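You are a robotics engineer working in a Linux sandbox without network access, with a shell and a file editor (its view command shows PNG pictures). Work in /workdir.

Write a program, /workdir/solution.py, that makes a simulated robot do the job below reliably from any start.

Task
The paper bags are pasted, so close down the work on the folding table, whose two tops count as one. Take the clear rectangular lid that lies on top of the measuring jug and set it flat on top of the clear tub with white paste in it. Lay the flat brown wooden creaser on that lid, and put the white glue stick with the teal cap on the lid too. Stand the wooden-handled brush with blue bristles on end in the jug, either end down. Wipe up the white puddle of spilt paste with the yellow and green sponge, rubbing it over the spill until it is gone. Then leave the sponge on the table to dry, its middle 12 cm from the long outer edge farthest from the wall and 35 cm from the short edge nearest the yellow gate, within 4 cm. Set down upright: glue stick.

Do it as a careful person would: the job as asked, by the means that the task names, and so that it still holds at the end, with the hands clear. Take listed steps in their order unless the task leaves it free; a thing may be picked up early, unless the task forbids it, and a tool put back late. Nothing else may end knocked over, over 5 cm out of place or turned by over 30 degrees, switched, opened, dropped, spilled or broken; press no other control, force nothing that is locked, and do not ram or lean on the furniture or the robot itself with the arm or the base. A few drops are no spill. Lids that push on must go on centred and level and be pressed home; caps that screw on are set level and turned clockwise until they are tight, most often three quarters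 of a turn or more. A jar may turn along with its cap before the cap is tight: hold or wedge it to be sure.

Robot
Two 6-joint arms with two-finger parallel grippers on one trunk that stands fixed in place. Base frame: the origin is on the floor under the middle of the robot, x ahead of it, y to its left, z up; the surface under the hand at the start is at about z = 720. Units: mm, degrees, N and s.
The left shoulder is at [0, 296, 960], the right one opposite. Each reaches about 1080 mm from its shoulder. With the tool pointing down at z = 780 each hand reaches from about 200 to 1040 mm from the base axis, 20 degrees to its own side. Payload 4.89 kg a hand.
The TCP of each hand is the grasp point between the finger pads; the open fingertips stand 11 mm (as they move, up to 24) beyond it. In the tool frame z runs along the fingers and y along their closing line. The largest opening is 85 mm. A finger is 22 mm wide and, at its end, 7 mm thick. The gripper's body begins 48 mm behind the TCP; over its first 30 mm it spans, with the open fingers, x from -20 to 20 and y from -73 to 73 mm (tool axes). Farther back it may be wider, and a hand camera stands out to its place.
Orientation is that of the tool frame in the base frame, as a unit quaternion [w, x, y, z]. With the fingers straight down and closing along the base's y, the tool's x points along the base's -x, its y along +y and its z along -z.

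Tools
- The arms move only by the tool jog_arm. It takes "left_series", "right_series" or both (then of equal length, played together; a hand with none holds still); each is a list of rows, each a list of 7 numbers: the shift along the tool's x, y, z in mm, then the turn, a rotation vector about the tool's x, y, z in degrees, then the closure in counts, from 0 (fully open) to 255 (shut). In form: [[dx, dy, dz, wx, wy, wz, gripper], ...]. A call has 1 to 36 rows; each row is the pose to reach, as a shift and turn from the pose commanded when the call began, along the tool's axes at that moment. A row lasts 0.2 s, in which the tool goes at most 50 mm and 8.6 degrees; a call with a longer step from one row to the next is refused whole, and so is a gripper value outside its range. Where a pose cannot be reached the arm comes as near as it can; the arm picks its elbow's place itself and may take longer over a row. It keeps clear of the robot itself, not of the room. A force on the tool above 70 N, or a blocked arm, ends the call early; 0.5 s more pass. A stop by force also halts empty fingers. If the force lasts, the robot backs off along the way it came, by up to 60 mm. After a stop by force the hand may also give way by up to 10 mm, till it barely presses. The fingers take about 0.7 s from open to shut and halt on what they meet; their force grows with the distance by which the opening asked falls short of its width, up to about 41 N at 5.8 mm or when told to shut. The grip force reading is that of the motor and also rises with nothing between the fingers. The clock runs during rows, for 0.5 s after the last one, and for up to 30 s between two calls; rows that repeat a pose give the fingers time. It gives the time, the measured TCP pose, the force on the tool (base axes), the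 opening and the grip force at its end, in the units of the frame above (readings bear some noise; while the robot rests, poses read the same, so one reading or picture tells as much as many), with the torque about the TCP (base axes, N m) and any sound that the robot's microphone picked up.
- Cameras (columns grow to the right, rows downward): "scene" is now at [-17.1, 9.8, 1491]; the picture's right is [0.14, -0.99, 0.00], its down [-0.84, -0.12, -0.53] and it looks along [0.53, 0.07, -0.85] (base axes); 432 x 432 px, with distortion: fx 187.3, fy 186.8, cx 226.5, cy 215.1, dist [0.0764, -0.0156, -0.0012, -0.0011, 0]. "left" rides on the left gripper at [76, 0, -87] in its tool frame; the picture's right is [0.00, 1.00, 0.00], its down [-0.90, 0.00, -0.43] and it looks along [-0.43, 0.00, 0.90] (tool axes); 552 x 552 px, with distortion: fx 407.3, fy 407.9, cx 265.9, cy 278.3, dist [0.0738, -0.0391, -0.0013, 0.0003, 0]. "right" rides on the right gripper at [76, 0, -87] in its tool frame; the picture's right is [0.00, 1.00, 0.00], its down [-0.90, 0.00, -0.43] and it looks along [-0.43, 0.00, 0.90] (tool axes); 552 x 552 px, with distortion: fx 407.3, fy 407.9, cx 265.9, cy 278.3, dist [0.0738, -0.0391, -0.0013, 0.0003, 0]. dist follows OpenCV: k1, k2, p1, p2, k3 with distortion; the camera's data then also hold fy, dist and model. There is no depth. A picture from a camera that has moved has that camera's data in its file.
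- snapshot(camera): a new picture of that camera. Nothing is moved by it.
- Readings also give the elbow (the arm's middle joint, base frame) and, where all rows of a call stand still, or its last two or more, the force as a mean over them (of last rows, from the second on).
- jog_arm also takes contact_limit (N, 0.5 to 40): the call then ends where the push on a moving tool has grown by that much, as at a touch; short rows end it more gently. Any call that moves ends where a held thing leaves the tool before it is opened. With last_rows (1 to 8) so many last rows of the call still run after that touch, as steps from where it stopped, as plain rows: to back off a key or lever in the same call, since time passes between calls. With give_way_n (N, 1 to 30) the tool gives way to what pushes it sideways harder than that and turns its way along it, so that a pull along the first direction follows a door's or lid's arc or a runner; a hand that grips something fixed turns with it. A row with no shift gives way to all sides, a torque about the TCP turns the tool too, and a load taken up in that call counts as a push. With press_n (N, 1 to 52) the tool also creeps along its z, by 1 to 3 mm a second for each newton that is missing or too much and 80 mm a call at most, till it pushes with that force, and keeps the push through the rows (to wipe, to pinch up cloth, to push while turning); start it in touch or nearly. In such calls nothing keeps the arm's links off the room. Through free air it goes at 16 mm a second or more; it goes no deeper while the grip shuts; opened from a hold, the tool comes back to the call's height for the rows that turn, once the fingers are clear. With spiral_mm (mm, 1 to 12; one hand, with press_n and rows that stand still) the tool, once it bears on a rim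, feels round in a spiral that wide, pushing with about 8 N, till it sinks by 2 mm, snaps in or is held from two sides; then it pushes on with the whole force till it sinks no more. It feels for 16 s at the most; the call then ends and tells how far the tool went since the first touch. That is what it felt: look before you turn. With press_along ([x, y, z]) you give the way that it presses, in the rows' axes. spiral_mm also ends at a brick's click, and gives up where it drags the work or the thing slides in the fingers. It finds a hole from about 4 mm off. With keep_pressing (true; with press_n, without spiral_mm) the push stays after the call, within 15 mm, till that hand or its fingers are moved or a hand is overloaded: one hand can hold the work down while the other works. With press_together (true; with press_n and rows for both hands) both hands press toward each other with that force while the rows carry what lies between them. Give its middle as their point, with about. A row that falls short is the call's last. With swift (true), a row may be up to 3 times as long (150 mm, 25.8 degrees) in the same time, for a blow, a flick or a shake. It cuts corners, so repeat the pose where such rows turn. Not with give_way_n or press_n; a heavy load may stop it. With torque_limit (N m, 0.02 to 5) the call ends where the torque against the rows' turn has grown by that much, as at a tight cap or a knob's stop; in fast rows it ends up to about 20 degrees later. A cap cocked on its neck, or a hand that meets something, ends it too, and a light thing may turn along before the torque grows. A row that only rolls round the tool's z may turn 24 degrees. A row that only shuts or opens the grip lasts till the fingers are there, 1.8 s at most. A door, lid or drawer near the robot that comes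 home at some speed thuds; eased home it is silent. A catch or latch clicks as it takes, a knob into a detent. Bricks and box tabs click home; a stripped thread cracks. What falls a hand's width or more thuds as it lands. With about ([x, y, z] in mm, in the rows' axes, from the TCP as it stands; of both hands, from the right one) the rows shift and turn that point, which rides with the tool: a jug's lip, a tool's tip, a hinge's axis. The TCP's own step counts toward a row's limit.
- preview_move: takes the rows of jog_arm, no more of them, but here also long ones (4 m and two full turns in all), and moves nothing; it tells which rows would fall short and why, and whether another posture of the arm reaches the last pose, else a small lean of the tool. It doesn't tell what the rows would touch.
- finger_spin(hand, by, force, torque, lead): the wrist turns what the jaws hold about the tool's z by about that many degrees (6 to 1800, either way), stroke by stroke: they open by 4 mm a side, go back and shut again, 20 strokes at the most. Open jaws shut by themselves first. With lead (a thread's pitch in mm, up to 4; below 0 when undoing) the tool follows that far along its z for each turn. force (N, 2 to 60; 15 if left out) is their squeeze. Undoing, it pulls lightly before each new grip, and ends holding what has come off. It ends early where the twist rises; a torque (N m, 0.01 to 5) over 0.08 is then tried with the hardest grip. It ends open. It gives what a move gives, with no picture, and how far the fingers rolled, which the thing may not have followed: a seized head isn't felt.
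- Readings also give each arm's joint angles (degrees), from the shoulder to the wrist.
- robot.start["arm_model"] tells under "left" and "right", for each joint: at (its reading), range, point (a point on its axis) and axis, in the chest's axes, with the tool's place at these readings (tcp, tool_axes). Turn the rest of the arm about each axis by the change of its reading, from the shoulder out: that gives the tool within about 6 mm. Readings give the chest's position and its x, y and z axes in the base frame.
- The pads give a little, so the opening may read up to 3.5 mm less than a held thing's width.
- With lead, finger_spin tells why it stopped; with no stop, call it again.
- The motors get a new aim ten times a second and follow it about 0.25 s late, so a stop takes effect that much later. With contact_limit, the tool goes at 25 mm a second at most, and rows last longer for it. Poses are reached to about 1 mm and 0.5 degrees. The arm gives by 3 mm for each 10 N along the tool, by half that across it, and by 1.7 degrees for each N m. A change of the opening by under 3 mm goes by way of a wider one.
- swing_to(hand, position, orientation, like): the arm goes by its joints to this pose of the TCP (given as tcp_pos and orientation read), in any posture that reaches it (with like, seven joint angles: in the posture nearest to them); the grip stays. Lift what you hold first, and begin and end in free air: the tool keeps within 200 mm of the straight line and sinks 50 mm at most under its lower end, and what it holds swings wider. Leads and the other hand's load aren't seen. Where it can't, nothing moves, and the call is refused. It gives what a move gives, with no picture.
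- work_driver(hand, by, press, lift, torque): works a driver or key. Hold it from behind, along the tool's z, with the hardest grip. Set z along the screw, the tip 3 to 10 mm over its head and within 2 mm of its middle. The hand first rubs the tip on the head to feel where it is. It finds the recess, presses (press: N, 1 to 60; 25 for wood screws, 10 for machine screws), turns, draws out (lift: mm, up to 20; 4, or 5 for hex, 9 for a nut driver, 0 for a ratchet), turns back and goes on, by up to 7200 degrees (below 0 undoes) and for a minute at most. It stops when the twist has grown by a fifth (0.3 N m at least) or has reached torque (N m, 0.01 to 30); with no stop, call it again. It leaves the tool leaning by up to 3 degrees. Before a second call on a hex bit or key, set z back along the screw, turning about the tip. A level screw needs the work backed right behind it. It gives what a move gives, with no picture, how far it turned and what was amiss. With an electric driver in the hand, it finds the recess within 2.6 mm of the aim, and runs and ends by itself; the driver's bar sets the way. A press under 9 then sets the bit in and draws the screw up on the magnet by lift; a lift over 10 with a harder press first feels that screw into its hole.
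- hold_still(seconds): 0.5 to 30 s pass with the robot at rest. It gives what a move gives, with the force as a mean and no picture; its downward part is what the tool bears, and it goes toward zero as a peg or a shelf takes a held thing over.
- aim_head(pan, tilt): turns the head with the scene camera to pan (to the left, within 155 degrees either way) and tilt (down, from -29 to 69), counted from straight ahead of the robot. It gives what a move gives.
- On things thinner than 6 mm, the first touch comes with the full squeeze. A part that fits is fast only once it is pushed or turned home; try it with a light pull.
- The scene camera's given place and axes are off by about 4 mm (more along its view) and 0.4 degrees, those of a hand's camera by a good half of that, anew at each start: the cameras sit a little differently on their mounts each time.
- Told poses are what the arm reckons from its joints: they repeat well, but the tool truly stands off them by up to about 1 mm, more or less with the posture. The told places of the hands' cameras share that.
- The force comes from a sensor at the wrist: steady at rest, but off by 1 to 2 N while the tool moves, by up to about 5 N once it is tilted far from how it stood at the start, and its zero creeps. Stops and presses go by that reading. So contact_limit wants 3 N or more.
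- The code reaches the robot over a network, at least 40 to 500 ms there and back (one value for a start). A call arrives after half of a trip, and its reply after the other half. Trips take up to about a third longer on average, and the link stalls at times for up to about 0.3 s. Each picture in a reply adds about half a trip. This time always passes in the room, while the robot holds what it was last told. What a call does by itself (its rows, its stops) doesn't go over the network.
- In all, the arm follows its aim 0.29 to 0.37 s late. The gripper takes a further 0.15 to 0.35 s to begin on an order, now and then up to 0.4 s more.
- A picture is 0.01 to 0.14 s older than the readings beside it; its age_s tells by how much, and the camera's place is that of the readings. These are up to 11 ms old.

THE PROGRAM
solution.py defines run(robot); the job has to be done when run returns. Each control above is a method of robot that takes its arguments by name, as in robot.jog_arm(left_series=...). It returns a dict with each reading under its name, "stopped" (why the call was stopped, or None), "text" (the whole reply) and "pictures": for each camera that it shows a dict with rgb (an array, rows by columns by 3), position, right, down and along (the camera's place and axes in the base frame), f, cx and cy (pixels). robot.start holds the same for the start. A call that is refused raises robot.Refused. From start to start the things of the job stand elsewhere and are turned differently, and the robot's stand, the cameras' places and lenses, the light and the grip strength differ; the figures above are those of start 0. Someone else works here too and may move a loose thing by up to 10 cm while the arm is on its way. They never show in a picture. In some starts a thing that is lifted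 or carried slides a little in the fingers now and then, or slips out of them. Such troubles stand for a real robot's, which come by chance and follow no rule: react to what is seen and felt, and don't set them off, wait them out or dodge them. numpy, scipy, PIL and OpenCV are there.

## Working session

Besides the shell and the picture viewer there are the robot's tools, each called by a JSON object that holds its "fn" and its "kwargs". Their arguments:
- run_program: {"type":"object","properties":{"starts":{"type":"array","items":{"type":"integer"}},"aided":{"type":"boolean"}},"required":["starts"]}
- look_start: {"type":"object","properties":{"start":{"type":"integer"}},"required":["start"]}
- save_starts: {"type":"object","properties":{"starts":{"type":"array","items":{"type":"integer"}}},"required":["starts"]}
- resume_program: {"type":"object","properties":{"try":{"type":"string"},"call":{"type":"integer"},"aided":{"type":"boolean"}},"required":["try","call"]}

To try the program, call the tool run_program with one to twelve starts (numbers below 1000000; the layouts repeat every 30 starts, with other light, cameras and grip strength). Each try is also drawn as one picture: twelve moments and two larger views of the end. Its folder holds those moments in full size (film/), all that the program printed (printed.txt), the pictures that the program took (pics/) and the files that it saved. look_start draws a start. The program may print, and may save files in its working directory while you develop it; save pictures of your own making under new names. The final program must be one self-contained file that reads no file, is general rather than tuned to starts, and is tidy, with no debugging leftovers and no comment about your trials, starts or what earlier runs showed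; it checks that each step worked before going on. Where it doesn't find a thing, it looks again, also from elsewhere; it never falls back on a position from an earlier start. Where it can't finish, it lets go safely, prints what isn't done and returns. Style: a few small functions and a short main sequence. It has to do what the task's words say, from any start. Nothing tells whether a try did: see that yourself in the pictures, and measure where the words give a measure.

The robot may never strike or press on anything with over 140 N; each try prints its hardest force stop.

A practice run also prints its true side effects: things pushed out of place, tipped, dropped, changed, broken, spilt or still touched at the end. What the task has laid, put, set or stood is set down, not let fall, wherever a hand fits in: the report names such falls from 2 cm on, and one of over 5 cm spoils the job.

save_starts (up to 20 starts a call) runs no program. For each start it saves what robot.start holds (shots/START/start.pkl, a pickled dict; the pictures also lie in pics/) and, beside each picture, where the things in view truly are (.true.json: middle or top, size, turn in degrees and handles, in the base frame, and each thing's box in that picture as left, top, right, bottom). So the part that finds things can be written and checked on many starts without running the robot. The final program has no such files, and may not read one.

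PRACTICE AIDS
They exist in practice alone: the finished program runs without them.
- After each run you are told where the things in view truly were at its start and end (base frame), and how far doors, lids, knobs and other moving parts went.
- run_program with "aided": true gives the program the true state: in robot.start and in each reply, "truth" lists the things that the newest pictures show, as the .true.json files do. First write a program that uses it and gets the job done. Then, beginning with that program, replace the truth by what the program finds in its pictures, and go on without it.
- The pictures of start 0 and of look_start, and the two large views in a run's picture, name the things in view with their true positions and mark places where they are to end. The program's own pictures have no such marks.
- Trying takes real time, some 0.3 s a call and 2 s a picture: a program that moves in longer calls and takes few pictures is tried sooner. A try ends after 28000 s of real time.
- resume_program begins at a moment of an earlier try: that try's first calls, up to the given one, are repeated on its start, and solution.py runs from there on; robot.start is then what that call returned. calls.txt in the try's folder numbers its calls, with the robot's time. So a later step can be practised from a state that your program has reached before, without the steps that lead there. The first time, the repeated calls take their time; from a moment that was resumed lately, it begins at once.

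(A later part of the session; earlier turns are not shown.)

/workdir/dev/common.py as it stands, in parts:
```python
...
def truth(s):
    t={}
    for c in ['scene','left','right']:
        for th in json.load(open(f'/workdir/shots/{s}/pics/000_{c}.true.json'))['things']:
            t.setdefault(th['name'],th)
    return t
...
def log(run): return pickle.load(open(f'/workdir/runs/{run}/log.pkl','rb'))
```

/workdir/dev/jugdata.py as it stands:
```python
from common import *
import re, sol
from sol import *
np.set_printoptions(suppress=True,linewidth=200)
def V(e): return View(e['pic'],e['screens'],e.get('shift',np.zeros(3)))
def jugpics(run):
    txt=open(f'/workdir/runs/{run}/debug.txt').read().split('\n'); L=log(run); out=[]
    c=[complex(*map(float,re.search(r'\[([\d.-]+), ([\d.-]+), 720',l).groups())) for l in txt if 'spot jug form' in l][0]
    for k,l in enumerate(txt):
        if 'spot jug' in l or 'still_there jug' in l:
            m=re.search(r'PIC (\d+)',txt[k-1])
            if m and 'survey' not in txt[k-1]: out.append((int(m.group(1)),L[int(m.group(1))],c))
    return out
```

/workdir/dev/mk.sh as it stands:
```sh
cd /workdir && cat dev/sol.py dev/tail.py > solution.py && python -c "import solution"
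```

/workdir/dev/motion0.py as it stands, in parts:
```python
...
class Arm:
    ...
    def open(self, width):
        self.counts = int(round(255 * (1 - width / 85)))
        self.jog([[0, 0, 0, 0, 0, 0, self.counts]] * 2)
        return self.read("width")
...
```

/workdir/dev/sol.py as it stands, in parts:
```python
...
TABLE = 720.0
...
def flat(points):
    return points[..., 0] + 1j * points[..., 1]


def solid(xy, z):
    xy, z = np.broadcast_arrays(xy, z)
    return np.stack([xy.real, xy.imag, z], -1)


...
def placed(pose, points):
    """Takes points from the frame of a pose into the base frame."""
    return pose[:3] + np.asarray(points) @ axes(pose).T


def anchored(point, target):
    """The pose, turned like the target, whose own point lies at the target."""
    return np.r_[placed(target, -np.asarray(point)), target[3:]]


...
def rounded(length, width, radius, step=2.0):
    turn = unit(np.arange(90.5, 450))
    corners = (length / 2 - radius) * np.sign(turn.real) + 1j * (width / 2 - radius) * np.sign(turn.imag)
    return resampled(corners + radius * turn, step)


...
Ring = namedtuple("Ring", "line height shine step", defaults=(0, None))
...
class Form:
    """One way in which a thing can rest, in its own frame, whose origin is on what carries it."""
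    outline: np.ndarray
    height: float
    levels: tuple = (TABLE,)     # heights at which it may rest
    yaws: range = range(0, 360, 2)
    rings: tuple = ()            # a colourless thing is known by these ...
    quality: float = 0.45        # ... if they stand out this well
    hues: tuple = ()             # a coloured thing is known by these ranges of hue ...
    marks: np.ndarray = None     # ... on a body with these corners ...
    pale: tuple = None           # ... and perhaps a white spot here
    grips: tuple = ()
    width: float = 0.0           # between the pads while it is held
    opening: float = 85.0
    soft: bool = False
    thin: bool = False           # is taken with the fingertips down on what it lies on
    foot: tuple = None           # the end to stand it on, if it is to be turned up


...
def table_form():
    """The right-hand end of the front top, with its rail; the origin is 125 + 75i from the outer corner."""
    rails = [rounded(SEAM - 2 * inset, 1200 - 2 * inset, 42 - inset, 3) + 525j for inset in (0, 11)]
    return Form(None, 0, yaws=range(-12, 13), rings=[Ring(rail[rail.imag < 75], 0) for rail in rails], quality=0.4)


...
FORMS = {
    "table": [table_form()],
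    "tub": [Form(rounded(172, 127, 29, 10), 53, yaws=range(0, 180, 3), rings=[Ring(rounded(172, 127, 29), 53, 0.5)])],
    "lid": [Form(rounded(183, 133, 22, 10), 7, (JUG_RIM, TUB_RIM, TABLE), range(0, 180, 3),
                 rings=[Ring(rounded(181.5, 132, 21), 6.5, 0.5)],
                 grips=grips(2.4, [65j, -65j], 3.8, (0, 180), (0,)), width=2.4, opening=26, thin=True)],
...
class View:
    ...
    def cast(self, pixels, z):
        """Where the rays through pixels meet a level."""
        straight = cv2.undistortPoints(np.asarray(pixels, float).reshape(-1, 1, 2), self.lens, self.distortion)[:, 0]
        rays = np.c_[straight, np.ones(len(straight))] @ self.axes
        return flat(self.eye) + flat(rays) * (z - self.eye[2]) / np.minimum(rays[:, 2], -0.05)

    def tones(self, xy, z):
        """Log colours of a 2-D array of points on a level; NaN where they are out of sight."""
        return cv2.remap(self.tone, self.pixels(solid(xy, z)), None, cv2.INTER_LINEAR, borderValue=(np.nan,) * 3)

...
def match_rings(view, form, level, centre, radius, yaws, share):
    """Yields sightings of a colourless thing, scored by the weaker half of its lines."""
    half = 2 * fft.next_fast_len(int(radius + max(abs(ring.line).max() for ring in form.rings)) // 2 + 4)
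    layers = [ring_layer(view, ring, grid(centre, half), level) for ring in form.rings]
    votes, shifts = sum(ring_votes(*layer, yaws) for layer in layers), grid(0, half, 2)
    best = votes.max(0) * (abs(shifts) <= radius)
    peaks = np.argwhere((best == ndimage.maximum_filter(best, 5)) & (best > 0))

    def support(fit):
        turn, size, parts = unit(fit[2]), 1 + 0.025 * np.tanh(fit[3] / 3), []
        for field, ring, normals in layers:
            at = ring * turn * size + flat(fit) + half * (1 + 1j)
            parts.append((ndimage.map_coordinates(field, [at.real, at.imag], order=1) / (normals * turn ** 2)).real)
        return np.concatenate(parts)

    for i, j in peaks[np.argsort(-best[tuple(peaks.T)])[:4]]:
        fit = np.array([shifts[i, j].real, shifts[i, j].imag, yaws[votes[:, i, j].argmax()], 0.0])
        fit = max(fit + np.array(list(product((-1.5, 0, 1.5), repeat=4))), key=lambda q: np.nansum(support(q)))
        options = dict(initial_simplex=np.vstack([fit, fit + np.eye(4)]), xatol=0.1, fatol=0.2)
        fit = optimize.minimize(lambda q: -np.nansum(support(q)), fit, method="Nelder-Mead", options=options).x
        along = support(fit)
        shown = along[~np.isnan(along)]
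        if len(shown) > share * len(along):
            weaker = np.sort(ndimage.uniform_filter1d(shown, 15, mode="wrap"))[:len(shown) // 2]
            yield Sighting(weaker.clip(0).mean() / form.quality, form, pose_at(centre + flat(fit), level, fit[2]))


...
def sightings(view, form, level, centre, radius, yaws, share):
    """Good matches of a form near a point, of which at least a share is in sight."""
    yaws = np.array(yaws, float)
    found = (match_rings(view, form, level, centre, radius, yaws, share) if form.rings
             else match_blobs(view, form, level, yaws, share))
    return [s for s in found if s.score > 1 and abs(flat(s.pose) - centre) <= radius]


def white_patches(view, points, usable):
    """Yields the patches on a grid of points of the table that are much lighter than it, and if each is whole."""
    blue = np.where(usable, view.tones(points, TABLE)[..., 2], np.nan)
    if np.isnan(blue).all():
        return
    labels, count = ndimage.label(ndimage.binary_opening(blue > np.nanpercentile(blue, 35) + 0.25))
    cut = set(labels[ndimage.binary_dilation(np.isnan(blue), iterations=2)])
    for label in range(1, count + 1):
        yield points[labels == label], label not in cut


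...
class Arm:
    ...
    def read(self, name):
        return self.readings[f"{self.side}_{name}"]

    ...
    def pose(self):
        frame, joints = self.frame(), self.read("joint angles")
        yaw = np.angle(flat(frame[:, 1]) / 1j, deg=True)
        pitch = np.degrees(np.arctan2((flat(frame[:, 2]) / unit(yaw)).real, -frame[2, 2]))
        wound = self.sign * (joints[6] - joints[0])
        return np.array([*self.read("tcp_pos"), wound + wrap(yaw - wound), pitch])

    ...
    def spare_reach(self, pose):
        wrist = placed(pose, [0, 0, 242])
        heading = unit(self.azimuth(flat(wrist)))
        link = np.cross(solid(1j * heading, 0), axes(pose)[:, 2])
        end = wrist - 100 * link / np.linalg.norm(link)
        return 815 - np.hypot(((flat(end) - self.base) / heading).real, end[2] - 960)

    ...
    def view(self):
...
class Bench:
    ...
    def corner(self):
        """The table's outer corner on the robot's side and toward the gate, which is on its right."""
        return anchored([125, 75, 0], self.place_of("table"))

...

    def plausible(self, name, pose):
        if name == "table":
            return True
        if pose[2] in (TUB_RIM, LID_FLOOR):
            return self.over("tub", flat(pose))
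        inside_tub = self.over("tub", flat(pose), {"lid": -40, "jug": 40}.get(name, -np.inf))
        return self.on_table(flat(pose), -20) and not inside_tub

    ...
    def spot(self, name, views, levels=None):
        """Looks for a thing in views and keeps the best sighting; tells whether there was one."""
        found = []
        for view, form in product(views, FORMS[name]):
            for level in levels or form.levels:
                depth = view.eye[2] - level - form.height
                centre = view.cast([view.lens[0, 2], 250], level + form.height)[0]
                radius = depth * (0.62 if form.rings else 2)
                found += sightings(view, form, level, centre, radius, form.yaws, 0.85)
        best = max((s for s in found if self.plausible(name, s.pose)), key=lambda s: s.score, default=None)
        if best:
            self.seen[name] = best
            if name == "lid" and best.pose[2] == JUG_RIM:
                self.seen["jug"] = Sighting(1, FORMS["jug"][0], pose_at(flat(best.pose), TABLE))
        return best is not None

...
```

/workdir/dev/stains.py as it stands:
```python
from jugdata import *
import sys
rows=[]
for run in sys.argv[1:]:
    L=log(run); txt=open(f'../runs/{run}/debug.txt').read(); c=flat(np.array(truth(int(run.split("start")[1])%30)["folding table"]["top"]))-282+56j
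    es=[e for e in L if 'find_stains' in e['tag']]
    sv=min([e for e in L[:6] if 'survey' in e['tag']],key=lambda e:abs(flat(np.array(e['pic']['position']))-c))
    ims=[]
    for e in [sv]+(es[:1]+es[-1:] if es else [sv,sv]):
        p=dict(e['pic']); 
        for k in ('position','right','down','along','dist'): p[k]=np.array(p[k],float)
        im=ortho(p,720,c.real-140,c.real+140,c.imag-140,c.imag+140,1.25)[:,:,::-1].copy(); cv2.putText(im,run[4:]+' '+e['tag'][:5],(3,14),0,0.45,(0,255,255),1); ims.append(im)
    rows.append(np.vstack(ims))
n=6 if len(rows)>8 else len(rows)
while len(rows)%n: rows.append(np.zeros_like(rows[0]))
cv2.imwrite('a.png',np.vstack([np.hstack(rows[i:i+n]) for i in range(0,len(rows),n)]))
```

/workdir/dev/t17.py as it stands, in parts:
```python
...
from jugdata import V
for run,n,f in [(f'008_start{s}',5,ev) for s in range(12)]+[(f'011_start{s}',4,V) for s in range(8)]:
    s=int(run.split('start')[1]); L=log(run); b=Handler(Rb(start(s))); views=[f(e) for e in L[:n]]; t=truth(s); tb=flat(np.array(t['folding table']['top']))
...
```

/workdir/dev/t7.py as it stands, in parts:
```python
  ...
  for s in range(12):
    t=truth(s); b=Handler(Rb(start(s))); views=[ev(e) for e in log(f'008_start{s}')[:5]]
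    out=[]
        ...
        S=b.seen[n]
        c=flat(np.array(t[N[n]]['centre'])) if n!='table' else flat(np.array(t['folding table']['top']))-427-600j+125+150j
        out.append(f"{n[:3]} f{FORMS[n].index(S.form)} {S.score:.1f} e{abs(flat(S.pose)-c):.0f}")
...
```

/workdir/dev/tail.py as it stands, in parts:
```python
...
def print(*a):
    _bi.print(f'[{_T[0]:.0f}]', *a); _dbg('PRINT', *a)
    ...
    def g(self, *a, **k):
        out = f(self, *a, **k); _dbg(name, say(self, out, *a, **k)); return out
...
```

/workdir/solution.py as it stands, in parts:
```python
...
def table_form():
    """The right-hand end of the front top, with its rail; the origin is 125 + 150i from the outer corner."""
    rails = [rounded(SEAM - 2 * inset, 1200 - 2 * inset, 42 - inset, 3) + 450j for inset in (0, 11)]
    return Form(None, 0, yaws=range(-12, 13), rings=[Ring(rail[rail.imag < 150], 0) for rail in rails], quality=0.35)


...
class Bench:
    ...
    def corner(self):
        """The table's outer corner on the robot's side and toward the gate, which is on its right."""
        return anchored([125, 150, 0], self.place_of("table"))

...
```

```bash
cd /workdir/dev && cat > t20.py <<'E'
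from t7 import *
from jugdata import V
import sys
rail=rounded(250,1200,42,3)+525j
rail=np.roll(rail,-np.argmax(rail.imag))
Lsh=rail[(rail.imag<75)&(rail.real<95)]
L2=rail[(rail.imag<125)&(rail.real<95)]
inner=rounded(228,1178,31,3)+525j; inner=np.roll(inner,-np.argmax(inner.imag)); inner=inner[inner.imag<75]
forms=[Form(None,0,yaws=range(-12,13),quality=1,rings=r) for r in ([Ring(Lsh,0,step=(-1.5,)*3)],[Ring(Lsh,0,step=(-2.5,)*3)],[Ring(L2,0,step=(-2,)*3)],[Ring(Lsh,0,step=(-2,)*3),Ring(inner[::2],0)])]
res=[[] for f in forms]
for run,n,f in [(f'008_start{s}',3,ev) for s in range(12)]+[(f'011_start{s}',6,V) for s in range(8)]+[(f'013_start{s}',10,V) for s in range(8,20)]:
    s=int(run.split('start')[1]); L=log(run); t=truth(s%30); c=flat(np.array(t['folding table']['top']))-302-525j
    vs=[f(e) for e in [e for e in L if 'survey' in e.get('tag','survey')][:n]]; line=run
    for form,r in zip(forms,res):
        good=[(0,0,0)];bad=[(0,0,0)]
        for v in vs:
            centre=v.cast([v.lens[0,2],250],720)[0]
            for S in match_rings(v,form,720,centre,(v.eye[2]-720)*.62,np.array(form.yaws,float),0.85):
                (good if abs(flat(S.pose)-c)<22 else bad).append((round(S.score,2),round(abs(flat(S.pose)-c)),round(S.pose[3],1)))
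        line+=f' | {max(good)} {max(bad)[:2]}'.replace('np.float64','').replace('(','').replace(')','').ljust(32)
    print(line)
E
python3 t20.py
```

```text
008_start0 | 0.6, 9, -0.0 0.31, 881        | 0.83, 8, -0.1 0.42, 882       | 0.74, 9, -0.1 0.34, 869       | 0.57, 5, -0.4 0.11, 628      
008_start1 | 0, 0, 0 0.57, 262             | 0.63, 14, 0.0 0.71, 242       | 0.57, 14, -0.0 0.67, 262      | 0.47, 3, -0.6 0.35, 259      
008_start2 | 0.65, 17, 0.3 0.6, 43         | 0.89, 17, 0.4 0.77, 214       | 0.8, 17, 0.3 0.72, 214        | 0.54, 3, -0.7 0.36, 230      
008_start3 | 0.63, 14, -0.3 0.51, 216      | 0.87, 14, -0.3 0.71, 216      | 0.77, 14, -0.2 0.65, 216      | 0.51, 3, -1.1 0.1, 850       
008_start4 | 0.63, 16, 0.3 0.58, 263       | 0.88, 16, 0.3 0.72, 241       | 0.78, 16, 0.4 0.66, 261       | 0.64, 3, -0.4 0.41, 252      
008_start5 | 0.63, 16, 0.4 0.45, 39        | 0.88, 16, 0.4 0.72, 212       | 0.78, 16, 0.4 0.66, 212       | 0.65, 1, -0.4 0.06, 876      
008_start6 | 0.6, 13, 0.0 0.51, 215        | 0.85, 13, 0.0 0.71, 215       | 0.74, 13, -0.0 0.64, 214      | 0.47, 3, -0.9 0.23, 579      
008_start7 | 0.63, 13, -0.0 0.57, 264      | 0.87, 13, -0.0 0.73, 247      | 0.77, 13, -0.0 0.66, 264      | 0.61, 7, -0.8 0.47, 256      
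008_start8 | 0.6, 17, -0.0 0.57, 261       | 0.85, 17, 0.0 0.72, 241       | 0.73, 17, -0.0 0.68, 263      | 0.57, 2, -0.7 0.46, 250      
008_start9 | 0.67, 15, 0.0 0.38, 263       | 0.9, 15, 0.0 0.55, 263        | 0.81, 15, 0.0 0.36, 865       | 0.64, 2, -0.4 0.13, 866      
008_start10 | 0.64, 11, 0.2 0.33, 886       | 0.88, 11, 0.2 0.45, 886       | 0.78, 12, 0.1 0.27, 886       | 0.59, 2, -0.0 0.14, 576      
008_start11 | 0.69, 15, 0.0 0.33, 885       | 0.92, 15, 0.0 0.44, 885       | 0.83, 15, -0.0 0.37, 872      | 0.6, 4, -0.4 0.11, 574       
011_start0 | 0.53, 11, 0.0 0.42, 475       | 0.75, 10, -0.0 0.65, 470      | 0.67, 11, 0.0 0.58, 470       | 0.46, 5, -0.5 0.3, 467       
011_start1 | 0.35, 9, 0.3 0.7, 254         | 0.51, 13, -0.0 0.9, 252       | 0.5, 1, -0.1 0.76, 250        | 0.57, 2, -0.2 0.58, 254      
011_start2 | 0.68, 16, -0.0 0.63, 248      | 0.91, 17, -0.0 0.76, 233      | 0.82, 17, 0.0 0.73, 248       | 0.66, 4, -0.1 0.43, 248      
011_start3 | 0.65, 12, -0.5 0.3, 882       | 0.89, 12, -0.5 0.71, 237      | 0.8, 10, -0.5 0.34, 864       | 0.65, 1, -0.7 0.28, 250      
011_start4 | 0.63, 15, 0.0 0.54, 291       | 0.88, 15, 0.0 0.71, 273       | 0.78, 15, -0.0 0.65, 273      | 0.7, 3, -0.4 0.36, 287       
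011_start5 | 0.65, 14, 0.2 0.31, 884       | 0.89, 13, 0.2 0.42, 884       | 0.78, 17, 0.3 0.24, 884       | 0.6, 1, -0.3 0.16, 403       
011_start6 | 0.54, 15, -0.0 0.3, 883       | 0.76, 15, -0.0 0.71, 233      | 0.67, 15, 0.0 0.64, 233       | 0.64, 0, -0.2 0.33, 253      
011_start7 | 0.65, 15, -0.0 0.42, 259      | 0.89, 14, -0.0 0.63, 259      | 0.79, 15, -0.0 0.5, 266       | 0.7, 6, -0.5 0.47, 256       
013_start8 | 0.65, 16, -0.0 0.65, 251      | 0.89, 16, -0.0 0.87, 251      | 0.79, 16, -0.0 0.67, 251      | 0.68, 3, -0.6 0.53, 251      
013_start9 | 0.66, 15, 0.0 0.33, 881       | 0.9, 15, 0.0 0.45, 882        | 0.81, 15, 0.0 0.36, 866       | 0.58, 2, -0.5 0.16, 419      
013_start10 | 0.64, 11, 0.1 0.45, 472       | 0.88, 12, 0.1 0.65, 472       | 0.79, 12, 0.2 0.57, 472       | 0.67, 2, -0.0 0.3, 250       
013_start11 | 0.67, 16, 0.4 0.33, 885       | 0.91, 16, 0.4 0.45, 885       | 0.82, 13, 0.0 0.37, 868       | 0.53, 4, -0.7 0.1, 690       
013_start12 | 0.59, 16, 0.0 0.53, 216       | 0.8, 17, -0.0 0.7, 215        | 0.72, 16, 0.0 0.67, 215       | 0.6, 2, -0.4 0.35, 254       
013_start13 | 0.65, 10, -0.5 0.56, 246      | 0.89, 10, -0.4 0.75, 246      | 0.8, 10, -0.5 0.7, 246        | 0.62, 3, -0.8 0.36, 250      
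013_start14 | 0.62, 15, 0.1 0.24, 659       | 0.84, 15, 0.1 0.43, 27        | 0.66, 13, 0.0 0.43, 27        | 0.6, 2, 0.0 0.24, 191        
013_start15 | 0.66, 15, -0.0 0.32, 885      | 0.9, 14, -0.0 0.44, 885       | 0.8, 16, -0.0 0.36, 869       | 0.63, 4, -0.6 0.11, 688      
013_start16 | 0.66, 17, 0.2 0.3, 883        | 0.9, 17, 0.3 0.43, 883        | 0.8, 17, 0.3 0.33, 867        | 0.6, 1, 0.0 0.15, 556        
013_start17 | 0.43, 15, 0.0 0.32, 883       | 0.64, 15, -0.0 0.44, 883      | 0.56, 15, 0.0 0.36, 868       | 0.62, 1, -0.5 0.15, 649      
013_start18 | 0.33, 20, 0.0 0.59, 260       | 0.51, 20, -0.0 0.73, 260      | 0.45, 14, 0.1 0.73, 260       | 0.45, 5, -0.1 0.3, 259       
013_start19 | 0.69, 15, -0.2 0.36, 24       | 0.92, 15, -0.2 0.51, 24       | 0.83, 17, -0.0 0.36, 865      | 0.79, 5, -0.5 0.27, 255      
```

```bash
cd /workdir/dev && python3 - <<'E'
s=open('sol.py').read()
def rep(a,b,n=1):
    global s
    assert s.count(a)==n,(a,s.count(a))
    s=s.replace(a,b)
rep('''the origin is 125 + 75i from the outer corner."""''','''the origin is 125 + 150i from the outer corner."""''')
rep('''42 - inset, 3) + 525j for''','''42 - inset, 3) + 450j for''')
rep('''    return Form(None, 0, yaws=range(-12, 13), rings=[Ring(rail[rail.imag < 75], 0) for rail in rails], quality=0.4)''','''    rings = [Ring(rail[rail.imag < 150], 0) for rail in rails]
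    return Form(None, 0, yaws=range(-12, 13), rings=rings, quality=0.3, judged=0.3)''')
rep('''anchored([125, 75, 0]''','''anchored([125, 150, 0]''')
rep('''    quality: float = 0.45        # ... if they stand out this well
''','''    quality: float = 0.45        # ... if they stand out this well ...
    judged: float = 0.5          # ... along this share of their length, the weakest
''')
rep('''scored by the weaker half of its lines''','''scored by the weaker part of its lines''')
rep('''[:len(shown) // 2]''','''[:int(len(shown) * form.judged)]''')
rep('815 - np.hypot','811 - np.hypot')
open('sol.py','w').write(s)
t=open('t8.py').read().replace("-302-525j","-302-450j"); open('t8.py','w').write(t)
E
cat > t20.py <<'E'
from t7 import *
from jugdata import V
import sys, dataclasses
F=FORMS['table'][0]
forms=[dataclasses.replace(F,quality=1,judged=j) for j in (0.5,0.35,0.25)]
res=[[] for f in forms]
for run,n,f in [(f'008_start{s}',3,ev) for s in range(12)]+[(f'011_start{s}',6,V) for s in range(8)]+[(f'013_start{s}',10,V) for s in range(8,20)]:
    s=int(run.split('start')[1]); L=log(run); t=truth(s%30); c=flat(np.array(t['folding table']['top']))-302-450j
    vs=[f(e) for e in [e for e in L if 'survey' in e.get('tag','survey')][:n]]; line=run
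    for form,r in zip(forms,res):
        good=[(0,0,0)];bad=[(0,0,0)]
        for v in vs:
            centre=v.cast([v.lens[0,2],250],720)[0]
            for S in match_rings(v,form,720,centre,(v.eye[2]-720)*.62,np.array(form.yaws,float),0.85):
                (good if abs(flat(S.pose)-c)<22 else bad).append((round(S.score,2),round(abs(flat(S.pose)-c)),round(S.pose[3],1)))
        line+=f' | {max(good)} {max(bad)[:2]}'.replace('np.float64','').replace('(','').replace(')','').ljust(32)
    print(line)
E
python3 t20.py
```

```text
008_start0 | 0.72, 4, 0.2 0.43, 697        | 0.62, 4, 0.2 0.23, 697        | 0.51, 4, 0.2 0.1, 697        
008_start1 | 0.63, 3, -0.1 0.43, 705       | 0.53, 3, -0.1 0.23, 705       | 0.46, 3, -0.1 0.1, 705       
008_start2 | 0.65, 2, -0.1 0.42, 601       | 0.54, 2, -0.1 0.29, 48        | 0.47, 2, -0.1 0.22, 48       
008_start3 | 0.68, 1, -0.1 0.42, 696       | 0.57, 1, -0.1 0.27, 47        | 0.44, 1, -0.1 0.21, 241      
008_start4 | 0.84, 3, 0.4 0.54, 448        | 0.8, 3, 0.4 0.37, 448         | 0.76, 3, 0.4 0.3, 239        
008_start5 | 0.67, 1, 0.3 0.43, 499        | 0.56, 1, 0.3 0.3, 45          | 0.48, 1, 0.3 0.23, 45        
008_start6 | 0.54, 2, -0.2 0.48, 579       | 0.39, 2, -0.2 0.31, 579       | 0.26, 2, -0.2 0.18, 579      
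008_start7 | 0.87, 7, 0.0 0.47, 244        | 0.85, 7, 0.0 0.36, 77         | 0.83, 7, 0.0 0.28, 77        
008_start8 | 0.84, 1, -0.2 0.4, 73         | 0.8, 1, -0.2 0.25, 238        | 0.74, 1, -0.2 0.19, 238      
008_start9 | 0.86, 2, -0.1 0.39, 843       | 0.83, 2, -0.1 0.18, 697       | 0.8, 2, -0.1 0.07, 697       
008_start10 | 0.57, 2, 0.9 0.38, 570        | 0.47, 2, 0.9 0.19, 570        | 0.39, 2, 0.9 0.09, 570       
008_start11 | 0.71, 4, 0.3 0.41, 800        | 0.62, 4, 0.3 0.17, 816        | 0.56, 4, 0.3 0.07, 816       
011_start0 | 0.67, 2, -0.9 0.46, 332       | 0.59, 2, -0.9 0.33, 332       | 0.52, 2, -0.9 0.21, 332      
011_start1 | 0.68, 1, -0.2 0.45, 366       | 0.59, 1, -0.2 0.29, 46        | 0.53, 1, -0.2 0.21, 46       
011_start2 | 0.66, 4, 0.4 0.41, 608        | 0.55, 4, 0.4 0.29, 61         | 0.49, 4, -0.0 0.21, 61       
011_start3 | 0.67, 2, -0.4 0.6, 362        | 0.57, 2, -0.4 0.47, 362       | 0.48, 2, -0.4 0.36, 362      
011_start4 | 0.81, 3, 0.1 0.44, 239        | 0.76, 3, 0.1 0.32, 239        | 0.7, 3, 0.1 0.24, 239        
011_start5 | 0.64, 2, 0.1 0.34, 522        | 0.52, 2, 0.1 0.13, 461        | 0.45, 2, 0.1 0.03, 535       
011_start6 | 0.57, 1, 0.6 0.45, 590        | 0.46, 1, 0.6 0.25, 590        | 0.37, 1, 0.6 0.12, 590       
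011_start7 | 0.9, 6, -0.0 0.48, 242        | 0.88, 6, -0.0 0.35, 242       | 0.86, 6, -0.0 0.24, 242      
013_start8 | 0.88, 4, -0.0 0.49, 237       | 0.85, 4, -0.0 0.37, 237       | 0.82, 4, -0.0 0.29, 237      
013_start9 | 0.76, 2, -0.0 0.33, 426       | 0.71, 2, -0.0 0.15, 426       | 0.66, 2, -0.0 0.05, 426      
013_start10 | 0.58, 0, 0.0 0.52, 376        | 0.48, 0, 0.0 0.34, 376        | 0.42, 0, 0.0 0.14, 376       
013_start11 | 0.68, 4, 0.0 0.28, 61         | 0.61, 4, 0.0 0.14, 71         | 0.56, 4, 0.0 0.07, 71        
013_start12 | 0.55, 3, -0.0 0.35, 595       | 0.44, 3, -0.0 0.21, 47        | 0.37, 3, -0.0 0.13, 47       
013_start13 | 0.6, 2, 0.0 0.48, 490         | 0.48, 2, 0.0 0.29, 490        | 0.4, 2, 0.0 0.13, 490        
013_start14 | 0.63, 1, 0.3 0.45, 499        | 0.51, 1, 0.3 0.27, 499        | 0.42, 1, 0.3 0.12, 499       
013_start15 | 0.85, 3, 0.0 0.41, 323        | 0.82, 3, 0.0 0.19, 323        | 0.78, 3, 0.0 0.07, 25        
013_start16 | 0.64, 2, 0.1 0.43, 565        | 0.51, 2, 0.1 0.23, 565        | 0.39, 2, 0.1 0.11, 565       
013_start17 | 0.78, 2, -0.2 0.44, 212       | 0.73, 2, -0.2 0.25, 177       | 0.67, 2, -0.2 0.15, 177      
013_start18 | 0.72, 7, 0.0 0.38, 126        | 0.67, 7, 0.0 0.2, 126         | 0.61, 7, 0.0 0.08, 327       
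013_start19 | 0.83, 6, 0.0 0.4, 610         | 0.79, 6, 0.0 0.17, 599        | 0.74, 6, 0.0 0.06, 638       
```

```bash
cd /workdir/dev && python3 - <<'E'
s=open('sol.py').read()
def rep(a,b,n=1):
    global s
    assert s.count(a)==n,(a,s.count(a))
    s=s.replace(a,b)
rep('''    rings = [Ring(rail[rail.imag < 150], 0) for rail in rails]
    return Form(None, 0, yaws=range(-12, 13), rings=rings, quality=0.3, judged=0.3)''','''    return Form(None, 0, yaws=range(-12, 13), rings=[Ring(rail[rail.imag < 150], 0) for rail in rails], quality=0.35)''')
rep('''    quality: float = 0.45        # ... if they stand out this well ...
    judged: float = 0.5          # ... along this share of their length, the weakest
''','''    quality: float = 0.45        # ... if they stand out this well
''')
rep('''scored by the weaker part of its lines''','''scored by the weaker half of its lines''')
rep('''[:int(len(shown) * form.judged)]''','''[:len(shown) // 2]''')
rep('''def white_patches(''','''def floor_shows(view, table):
    """Whether it is darker beyond both edges of a supposed outer corner than on the table."""
    line = np.linspace(-90, 90, 31)
    probes = flat(placed(table, solid(np.array([line + 1j * line, line - 170j, -145 + 1j * line]), 0)))
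    top, *beyond = np.ma.median(np.ma.masked_invalid(view.tones(probes, TABLE)[..., 0]), axis=1).filled(np.nan)
    return all(tone < top - 0.3 for tone in beyond)


def white_patches(''')
rep('''    def plausible(self, name, pose):
        if name == "table":
            return True
''','''    def plausible(self, name, pose, view):
        if name == "table":
            return floor_shows(view, pose)
''')
rep('''                found += sightings(view, form, level, centre, radius, form.yaws, 0.85)
        best = max((s for s in found if self.plausible(name, s.pose)), key=lambda s: s.score, default=None)''','''                matches = sightings(view, form, level, centre, radius, form.yaws, 0.85)
                found += [s for s in matches if self.plausible(name, s.pose, view)]
        best = max(found, key=lambda s: s.score, default=None)''')
open('sol.py','w').write(s)
E
cat > t20.py <<'E'
from t7 import *
from jugdata import V
form=FORMS['table'][0]
def contrast(view,table):
    line = np.linspace(-90, 90, 31)
    probes = flat(placed(table, solid(np.array([line + 1j * line, line - 170j, -145 + 1j * line]), 0)))
    top, *beyond = np.ma.median(np.ma.masked_invalid(view.tones(probes, TABLE)[..., 0]), axis=1).filled(np.nan)
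    return round(float(np.nan_to_num(top-np.max(beyond),nan=-9)),2)
for run,n,f in [(f'008_start{s}',3,ev) for s in range(12)]+[(f'011_start{s}',6,V) for s in range(8)]+[(f'013_start{s}',10,V) for s in range(8,20)]:
    s=int(run.split('start')[1]); L=log(run); t=truth(s%30); c=flat(np.array(t['folding table']['top']))-302-450j
    vs=[f(e) for e in [e for e in L if 'survey' in e.get('tag','survey')][:n]]; line=run
    good=[];bad=[]
    for v in vs:
        centre=v.cast([v.lens[0,2],250],720)[0]
        for S in sightings(v,form,720,centre,(v.eye[2]-720)*.62,form.yaws,0.85):
            (good if abs(flat(S.pose)-c)<22 else bad).append((contrast(v,S.pose),round(float(S.score),2),round(abs(flat(S.pose)-c))))
    print(run,sorted(good,key=lambda g:-g[1])[:2],sorted(bad)[::-1][:3])
E
python3 t20.py
```

```text
008_start0 [(0.67, 2.04, 4), (0.67, 1.5, 7)] [(-0.07, 1.17, 707), (-0.08, 1.24, 697), (-0.08, 1.19, 688)]
008_start1 [(0.63, 1.8, 3), (0.46, 1.36, 9)] [(-0.06, 1.15, 822), (-0.06, 1.11, 849), (-0.07, 1.21, 705)]
008_start2 [(0.62, 1.87, 2)] [(0.6, 1.09, 48), (0.16, 1.21, 601), (-0.06, 1.13, 705)]
008_start3 [(0.6, 1.94, 1)] [(0.57, 1.02, 47), (-0.06, 1.19, 696), (-0.06, 1.18, 774)]
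008_start4 [(0.64, 2.41, 3)] [(0.66, 1.34, 73), (-0.0, 1.2, 546), (-0.01, 1.19, 555)]
008_start5 [(0.63, 1.92, 1), (0.63, 1.29, 11)] [(0.64, 1.14, 45), (-0.01, 1.22, 499)]
008_start6 [(0.54, 1.55, 2)] [(0.38, 1.36, 579), (-0.07, 1.18, 698), (-0.07, 1.01, 766)]
008_start7 [(0.67, 2.5, 7)] [(0.61, 1.36, 77), (0.0, 1.16, 594), (-0.01, 1.35, 244)]
008_start8 [(0.58, 2.4, 1)] [(0.61, 1.13, 73), (-0.0, 1.09, 238), (-0.0, 1.02, 597)]
008_start9 [(0.66, 2.46, 2), (0.64, 2.29, 9)] [(-0.08, 1.12, 697), (-0.08, 1.1, 733), (-0.09, 1.12, 815)]
008_start10 [(0.63, 1.63, 2), (0.61, 1.58, 10)] [(-0.03, 1.09, 570)]
008_start11 [(0.6, 2.02, 4), (0.58, 1.85, 14)] [(-0.06, 1.16, 800), (-0.06, 1.14, 791), (-0.07, 1.15, 816)]
011_start0 [(-9.0, 1.9, 2), (-9.0, 1.63, 15)] [(0.02, 1.31, 332)]
011_start1 [(0.26, 1.96, 1), (0.33, 1.41, 11)] [(0.68, 1.14, 46), (0.19, 1.2, 238), (0.02, 1.29, 338)]
011_start2 [(0.67, 1.88, 4), (0.75, 1.87, 4)] [(0.69, 1.09, 61), (0.13, 1.14, 597), (0.09, 1.17, 608)]
011_start3 [(0.65, 1.93, 2), (0.74, 1.76, 2)] [(0.5, 1.26, 402), (0.11, 1.31, 388), (0.03, 1.01, 243)]
011_start4 [(0.78, 2.32, 3)] [(0.01, 1.03, 94), (0.01, 1.01, 104), (-0.02, 1.18, 459)]
011_start5 [(0.7, 1.82, 2), (0.68, 1.59, 11)] []
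011_start6 [(0.61, 1.64, 1), (0.72, 1.48, 1)] [(0.12, 1.27, 590), (-0.06, 1.22, 509), (-0.08, 1.22, 480)]
011_start7 [(0.73, 2.57, 6)] [(0.68, 1.28, 52), (-0.01, 1.01, 29), (-0.02, 1.37, 242)]
013_start8 [(0.71, 2.51, 4)] [(0.66, 1.09, 38), (-0.02, 1.41, 237), (-0.02, 1.0, 602)]
013_start9 [(-9.0, 2.17, 2), (0.56, 1.28, 11)] []
013_start10 [(0.53, 1.66, 0), (-9.0, 1.45, 1)] [(-0.07, 1.09, 247), (-0.17, 1.25, 401), (-0.2, 1.49, 376)]
013_start11 [(-9.0, 1.94, 4), (0.51, 1.29, 14)] []
013_start12 [(0.69, 1.58, 3), (0.68, 1.05, 9)] [(0.04, 1.01, 595)]
013_start13 [(0.78, 1.7, 2), (0.74, 1.51, 11)] [(0.07, 1.0, 235), (0.06, 1.36, 490), (0.02, 1.01, 422)]
013_start14 [(0.6, 1.8, 1), (0.69, 1.68, 0)] [(0.13, 1.18, 556), (0.1, 1.28, 485), (0.09, 1.19, 547)]
013_start15 [(0.63, 2.44, 3), (0.63, 2.14, 10)] [(-0.07, 1.18, 323), (-0.07, 1.12, 374), (-0.07, 1.1, 338)]
013_start16 [(0.67, 1.83, 2), (0.66, 1.49, 11)] [(0.19, 1.24, 565), (0.14, 1.14, 574), (-0.02, 1.15, 601)]
013_start17 [(0.56, 2.22, 2)] [(0.23, 1.14, 603), (0.01, 1.11, 461), (-0.01, 1.12, 471)]
013_start18 [(0.17, 2.06, 7), (-9.0, 2.0, 6)] [(-0.03, 1.1, 126)]
013_start19 [(0.61, 2.38, 6), (0.59, 2.06, 4)] [(-0.02, 1.14, 610), (-0.02, 1.13, 583), (-0.04, 1.15, 599)]
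```

```bash
cd /workdir/dev && python3 - <<'E'
s=open('sol.py').read()
def rep(a,b,n=1):
    global s
    assert s.count(a)==n,(a,s.count(a))
    s=s.replace(a,b)
rep('''for rail in rails], quality=0.35)''','''for rail in rails], quality=0.4)''')
rep('''    line = np.linspace(-90, 90, 31)
    probes = flat(placed(table, solid(np.array([line + 1j * line, line - 170j, -145 + 1j * line]), 0)))
    top, *beyond = np.ma.median(np.ma.masked_invalid(view.tones(probes, TABLE)[..., 0]), axis=1).filled(np.nan)
    return all(tone < top - 0.3 for tone in beyond)
''','''    lines = np.linspace([-60 - 90j, -90 - 170j, -145 - 90j], [-60 + 250j, 250 - 170j, -145 + 250j], 35).T
    top, *beyond = view.tones(flat(placed(table, solid(lines, 0))), TABLE)[..., 0]
    return all((tones < np.nanmedian(top) - 0.3).sum() > 8 for tones in beyond)
''')
open('sol.py','w').write(s)
t=open('t20.py').read()
t=t.replace("contrast(v,S.pose),round","int(floor_shows(v,S.pose)),round"); open('t20.py','w').write(t)
E
python3 t20.py; python3 t8.py | cut -c1-260 | head -12
```

```text
008_start0 [(1, 1.79, 4), (1, 1.31, 7)] [(0, 1.08, 697), (0, 1.04, 688), (0, 1.03, 707)]
008_start1 [(1, 1.57, 3), (1, 1.19, 9)] [(0, 1.06, 705), (0, 1.02, 714), (0, 1.01, 822)]
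008_start2 [(1, 1.63, 2)] [(0, 1.06, 601), (0, 1.01, 697)]
008_start3 [(1, 1.7, 1)] [(0, 1.05, 696), (0, 1.03, 774), (0, 1.01, 705)]
008_start4 [(1, 2.11, 3)] [(1, 1.17, 73), (1, 1.05, 546), (1, 1.04, 555)]
008_start5 [(1, 1.68, 1), (1, 1.13, 11)] [(1, 1.0, 45), (0, 1.06, 499)]
008_start6 [(1, 1.35, 2)] [(1, 1.19, 579), (0, 1.03, 698)]
008_start7 [(1, 2.19, 7)] [(1, 1.19, 77), (0, 1.18, 244), (0, 1.08, 702)]
008_start8 [(1, 2.1, 1)] []
008_start9 [(1, 2.15, 2), (1, 2.01, 9)] []
008_start10 [(1, 1.42, 2), (1, 1.39, 10)] []
008_start11 [(1, 1.77, 4), (1, 1.62, 14)] [(0, 1.02, 800), (0, 1.01, 816), (0, 1.0, 791)]
011_start0 [(0, 1.66, 2), (0, 1.43, 15)] [(0, 1.15, 332)]
011_start1 [(1, 1.71, 1), (1, 1.23, 11)] [(1, 1.0, 46), (0, 1.13, 338), (0, 1.12, 366)]
011_start2 [(1, 1.64, 4), (1, 1.63, 4)] [(0, 1.02, 608)]
011_start3 [(1, 1.69, 2), (1, 1.54, 2)] [(1, 1.15, 388), (1, 1.1, 402), (0, 1.49, 362)]
011_start4 [(1, 2.03, 3)] [(0, 1.09, 239), (0, 1.03, 459)]
011_start5 [(1, 1.6, 2), (1, 1.39, 11)] []
011_start6 [(1, 1.44, 1), (1, 1.3, 1)] [(0, 1.11, 590), (0, 1.07, 509), (0, 1.07, 480)]
011_start7 [(1, 2.25, 6)] [(1, 1.12, 52), (0, 1.2, 242)]
013_start8 [(1, 2.19, 4)] [(0, 1.23, 237)]
013_start9 [(0, 1.9, 2), (1, 1.12, 11)] []
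013_start10 [(1, 1.45, 0), (0, 1.27, 1)] [(0, 1.3, 376), (0, 1.16, 388), (0, 1.09, 401)]
013_start11 [(0, 1.69, 4), (1, 1.13, 14)] []
013_start12 [(1, 1.38, 3)] []
013_start13 [(1, 1.49, 2), (1, 1.32, 11)] [(1, 1.19, 490)]
013_start14 [(1, 1.57, 1), (1, 1.47, 0)] [(1, 1.04, 547), (1, 1.03, 556), (0, 1.13, 499)]
013_start15 [(1, 2.13, 3), (1, 1.87, 10)] [(0, 1.03, 323)]
013_start16 [(1, 1.6, 2), (1, 1.31, 11)] [(0, 1.08, 565), (0, 1.01, 601)]
013_start17 [(1, 1.94, 2)] [(0, 1.1, 212), (0, 1.09, 205), (0, 1.08, 177)]
013_start18 [(0, 1.81, 7), (0, 1.75, 6)] []
013_start19 [(1, 2.08, 6), (1, 1.8, 4)] [(0, 1.01, 599)]
0 lid r c933 y-113>7 p0 g10/19>11 s99>99       | cre l c1349 y66>7 p0 g23/99>8 s99>99         | glu l c1220 y-32>-83 p0 g99/29>54 s99>99 d85 | bru r c1562 y32>0 p-15 g8/94>26 s99>99       | spo l c112 y-101>-90 p0 g82/99>62 s99>99 strokes 96 3.0s
1 lid r c1020 y85>83 p0 g8/19>11 s99>77        | cre l c1431 y-52>-37 p0 g68/5>3 s99>99       | glu l c1385 y91>8 p15 g73/8>44 s97>99 d63    | bru r c973 y38>0 p-30 g30/93>22 s99>99       | spo l c67 y-45>-30 p0 g71/99>90 s99>99 strokes 96 2.6s
2 lid r c924 y8>88 p0 g9/19>11 s99>50          | cre l c2892 y-16>-32 p20 g-4/99>12 s99>99    | glu l c1265 y0>-17 p0 g82/52>54 s99>99 d85   | bru r c1084 y86>0 p-30 g17/99>22 s99>99      | spo l c110 y30>-30 p0 g34/99>52 s99>99 strokes 96 3.7s
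3 lid r c903 y-59>-2 p0 g10/19>11 s99>39       | cre l c1410 y-88>-32 p10 g99/99>3 s99>31     | glu l c1332 y-20>-17 p30 g29/99>43 s99>55 d85 | bru r c1200 y194>0 p-30 g99/99>22 s6>99      | spo l c121 y55>-30 p0 g99/99>99 s99>99 strokes 96 2.1s
4 lid r c971 y79>74 p0 g9/19>11 s99>99         | cre l c1377 y38>14 p10 g99/17>4 s99>99       | glu l c1320 y88>29 p15 g99/14>49 s99>99 d85  | bru r c1011 y-98>0 p-30 g97/60>22 s99>99     | spo l c165 y-70>-60 p0 g18/99>99 s99>99 strokes 96 3.9s
5 lid r c933 y-63>-12 p0 g9/19>11 s99>99       | cre l c1480 y-82>-72 p0 g99/2>3 s99>99       | glu l c1222 y-12>-42 p0 g28/44>54 s99>99 d85 | bru r c1243 y-94>-15 p-45 g20/0>23 s99>99    | spo l c118 y-63>0 p0 g34/90>52 s99>99 strokes 96 4.0s
6 lid r c921 y-30>-79 p0 g9/19>11 s99>99       | cre r c1458 y-52>11 p-20 g21/99>9 s99>99     | glu l c1290 y44>-34 p0 g99/30>54 s99>99 d85  | bru r c1029 y-133>-15 p-30 g90/99>22 s60>99  | spo l c128 y-89>-0 p0 g99/99>52 s99>99 strokes 96 3.3s
7 lid r c990 y-79>-64 p0 g9/19>11 s99>90       | cre l c1349 y-23>-4 p0 g20/37>3 s99>99       | glu l c1205 y3>-4 p0 g41/37>54 s99>98 d85    | bru r c1010 y107>30 p-30 g43/43>22 s99>99    | spo l c576 y-45>-0 p0 g9/64>44 s99>99 strokes 96 3.7s
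8 lid r c1006 y103>-36 p0 g9/19>11 s99>65      | cre l c1321 y32>24 p0 g39/35>10 s99>99       | glu l c1257 y33>24 p0 g78/22>54 s99>93 d85   | bru r c1015 y129>15 p-30 g47/55>22 s99>99    | spo l c84 y-55>-30 p0 g67/82>47 s99>99 strokes 96 2.7s
9 lid r c944 y102>46 p0 g9/19>11 s99>99        | cre l c1342 y-88>-44 p0 g99/36>6 s99>99      | glu l c1328 y-86>-29 p0 g99/12>54 s99>99 d85 | bru r c1005 y-102>-15 p-30 g71/48>22 s99>99  | spo l c203 y3>-30 p0 g52/41>44 s99>99 strokes 96 3.8s
10 lid r c922 y105>57 p0 g10/19>11 s99>99       | cre l c1356 y18>-3 p10 g84/24>4 s99>99       | glu l c1297 y90>-3 p0 g88/10>54 s99>99 d85   | bru r c1019 y119>0 p-30 g85/66>22 s99>99     | spo l c138 y-82>-60 p0 g71/99>98 s99>99 strokes 96 3.8s
11 lid r c979 y58>91 p0 g8/19>11 s99>99         | cre l c1347 y-96>-29 p0 g26/33>10 s99>99     | glu l c1248 y-5>-29 p0 g28/50>54 s99>99 d85  | bru r c1079 y-137>-15 p-30 g18/65>22 s28>99  | spo l c134 y-77>-60 p0 g99/99>98 s99>99 strokes 96 3.9s
```

```bash
cd /workdir && sh dev/mk.sh && python3 -c "import solution"
```

```text
(no output)
```

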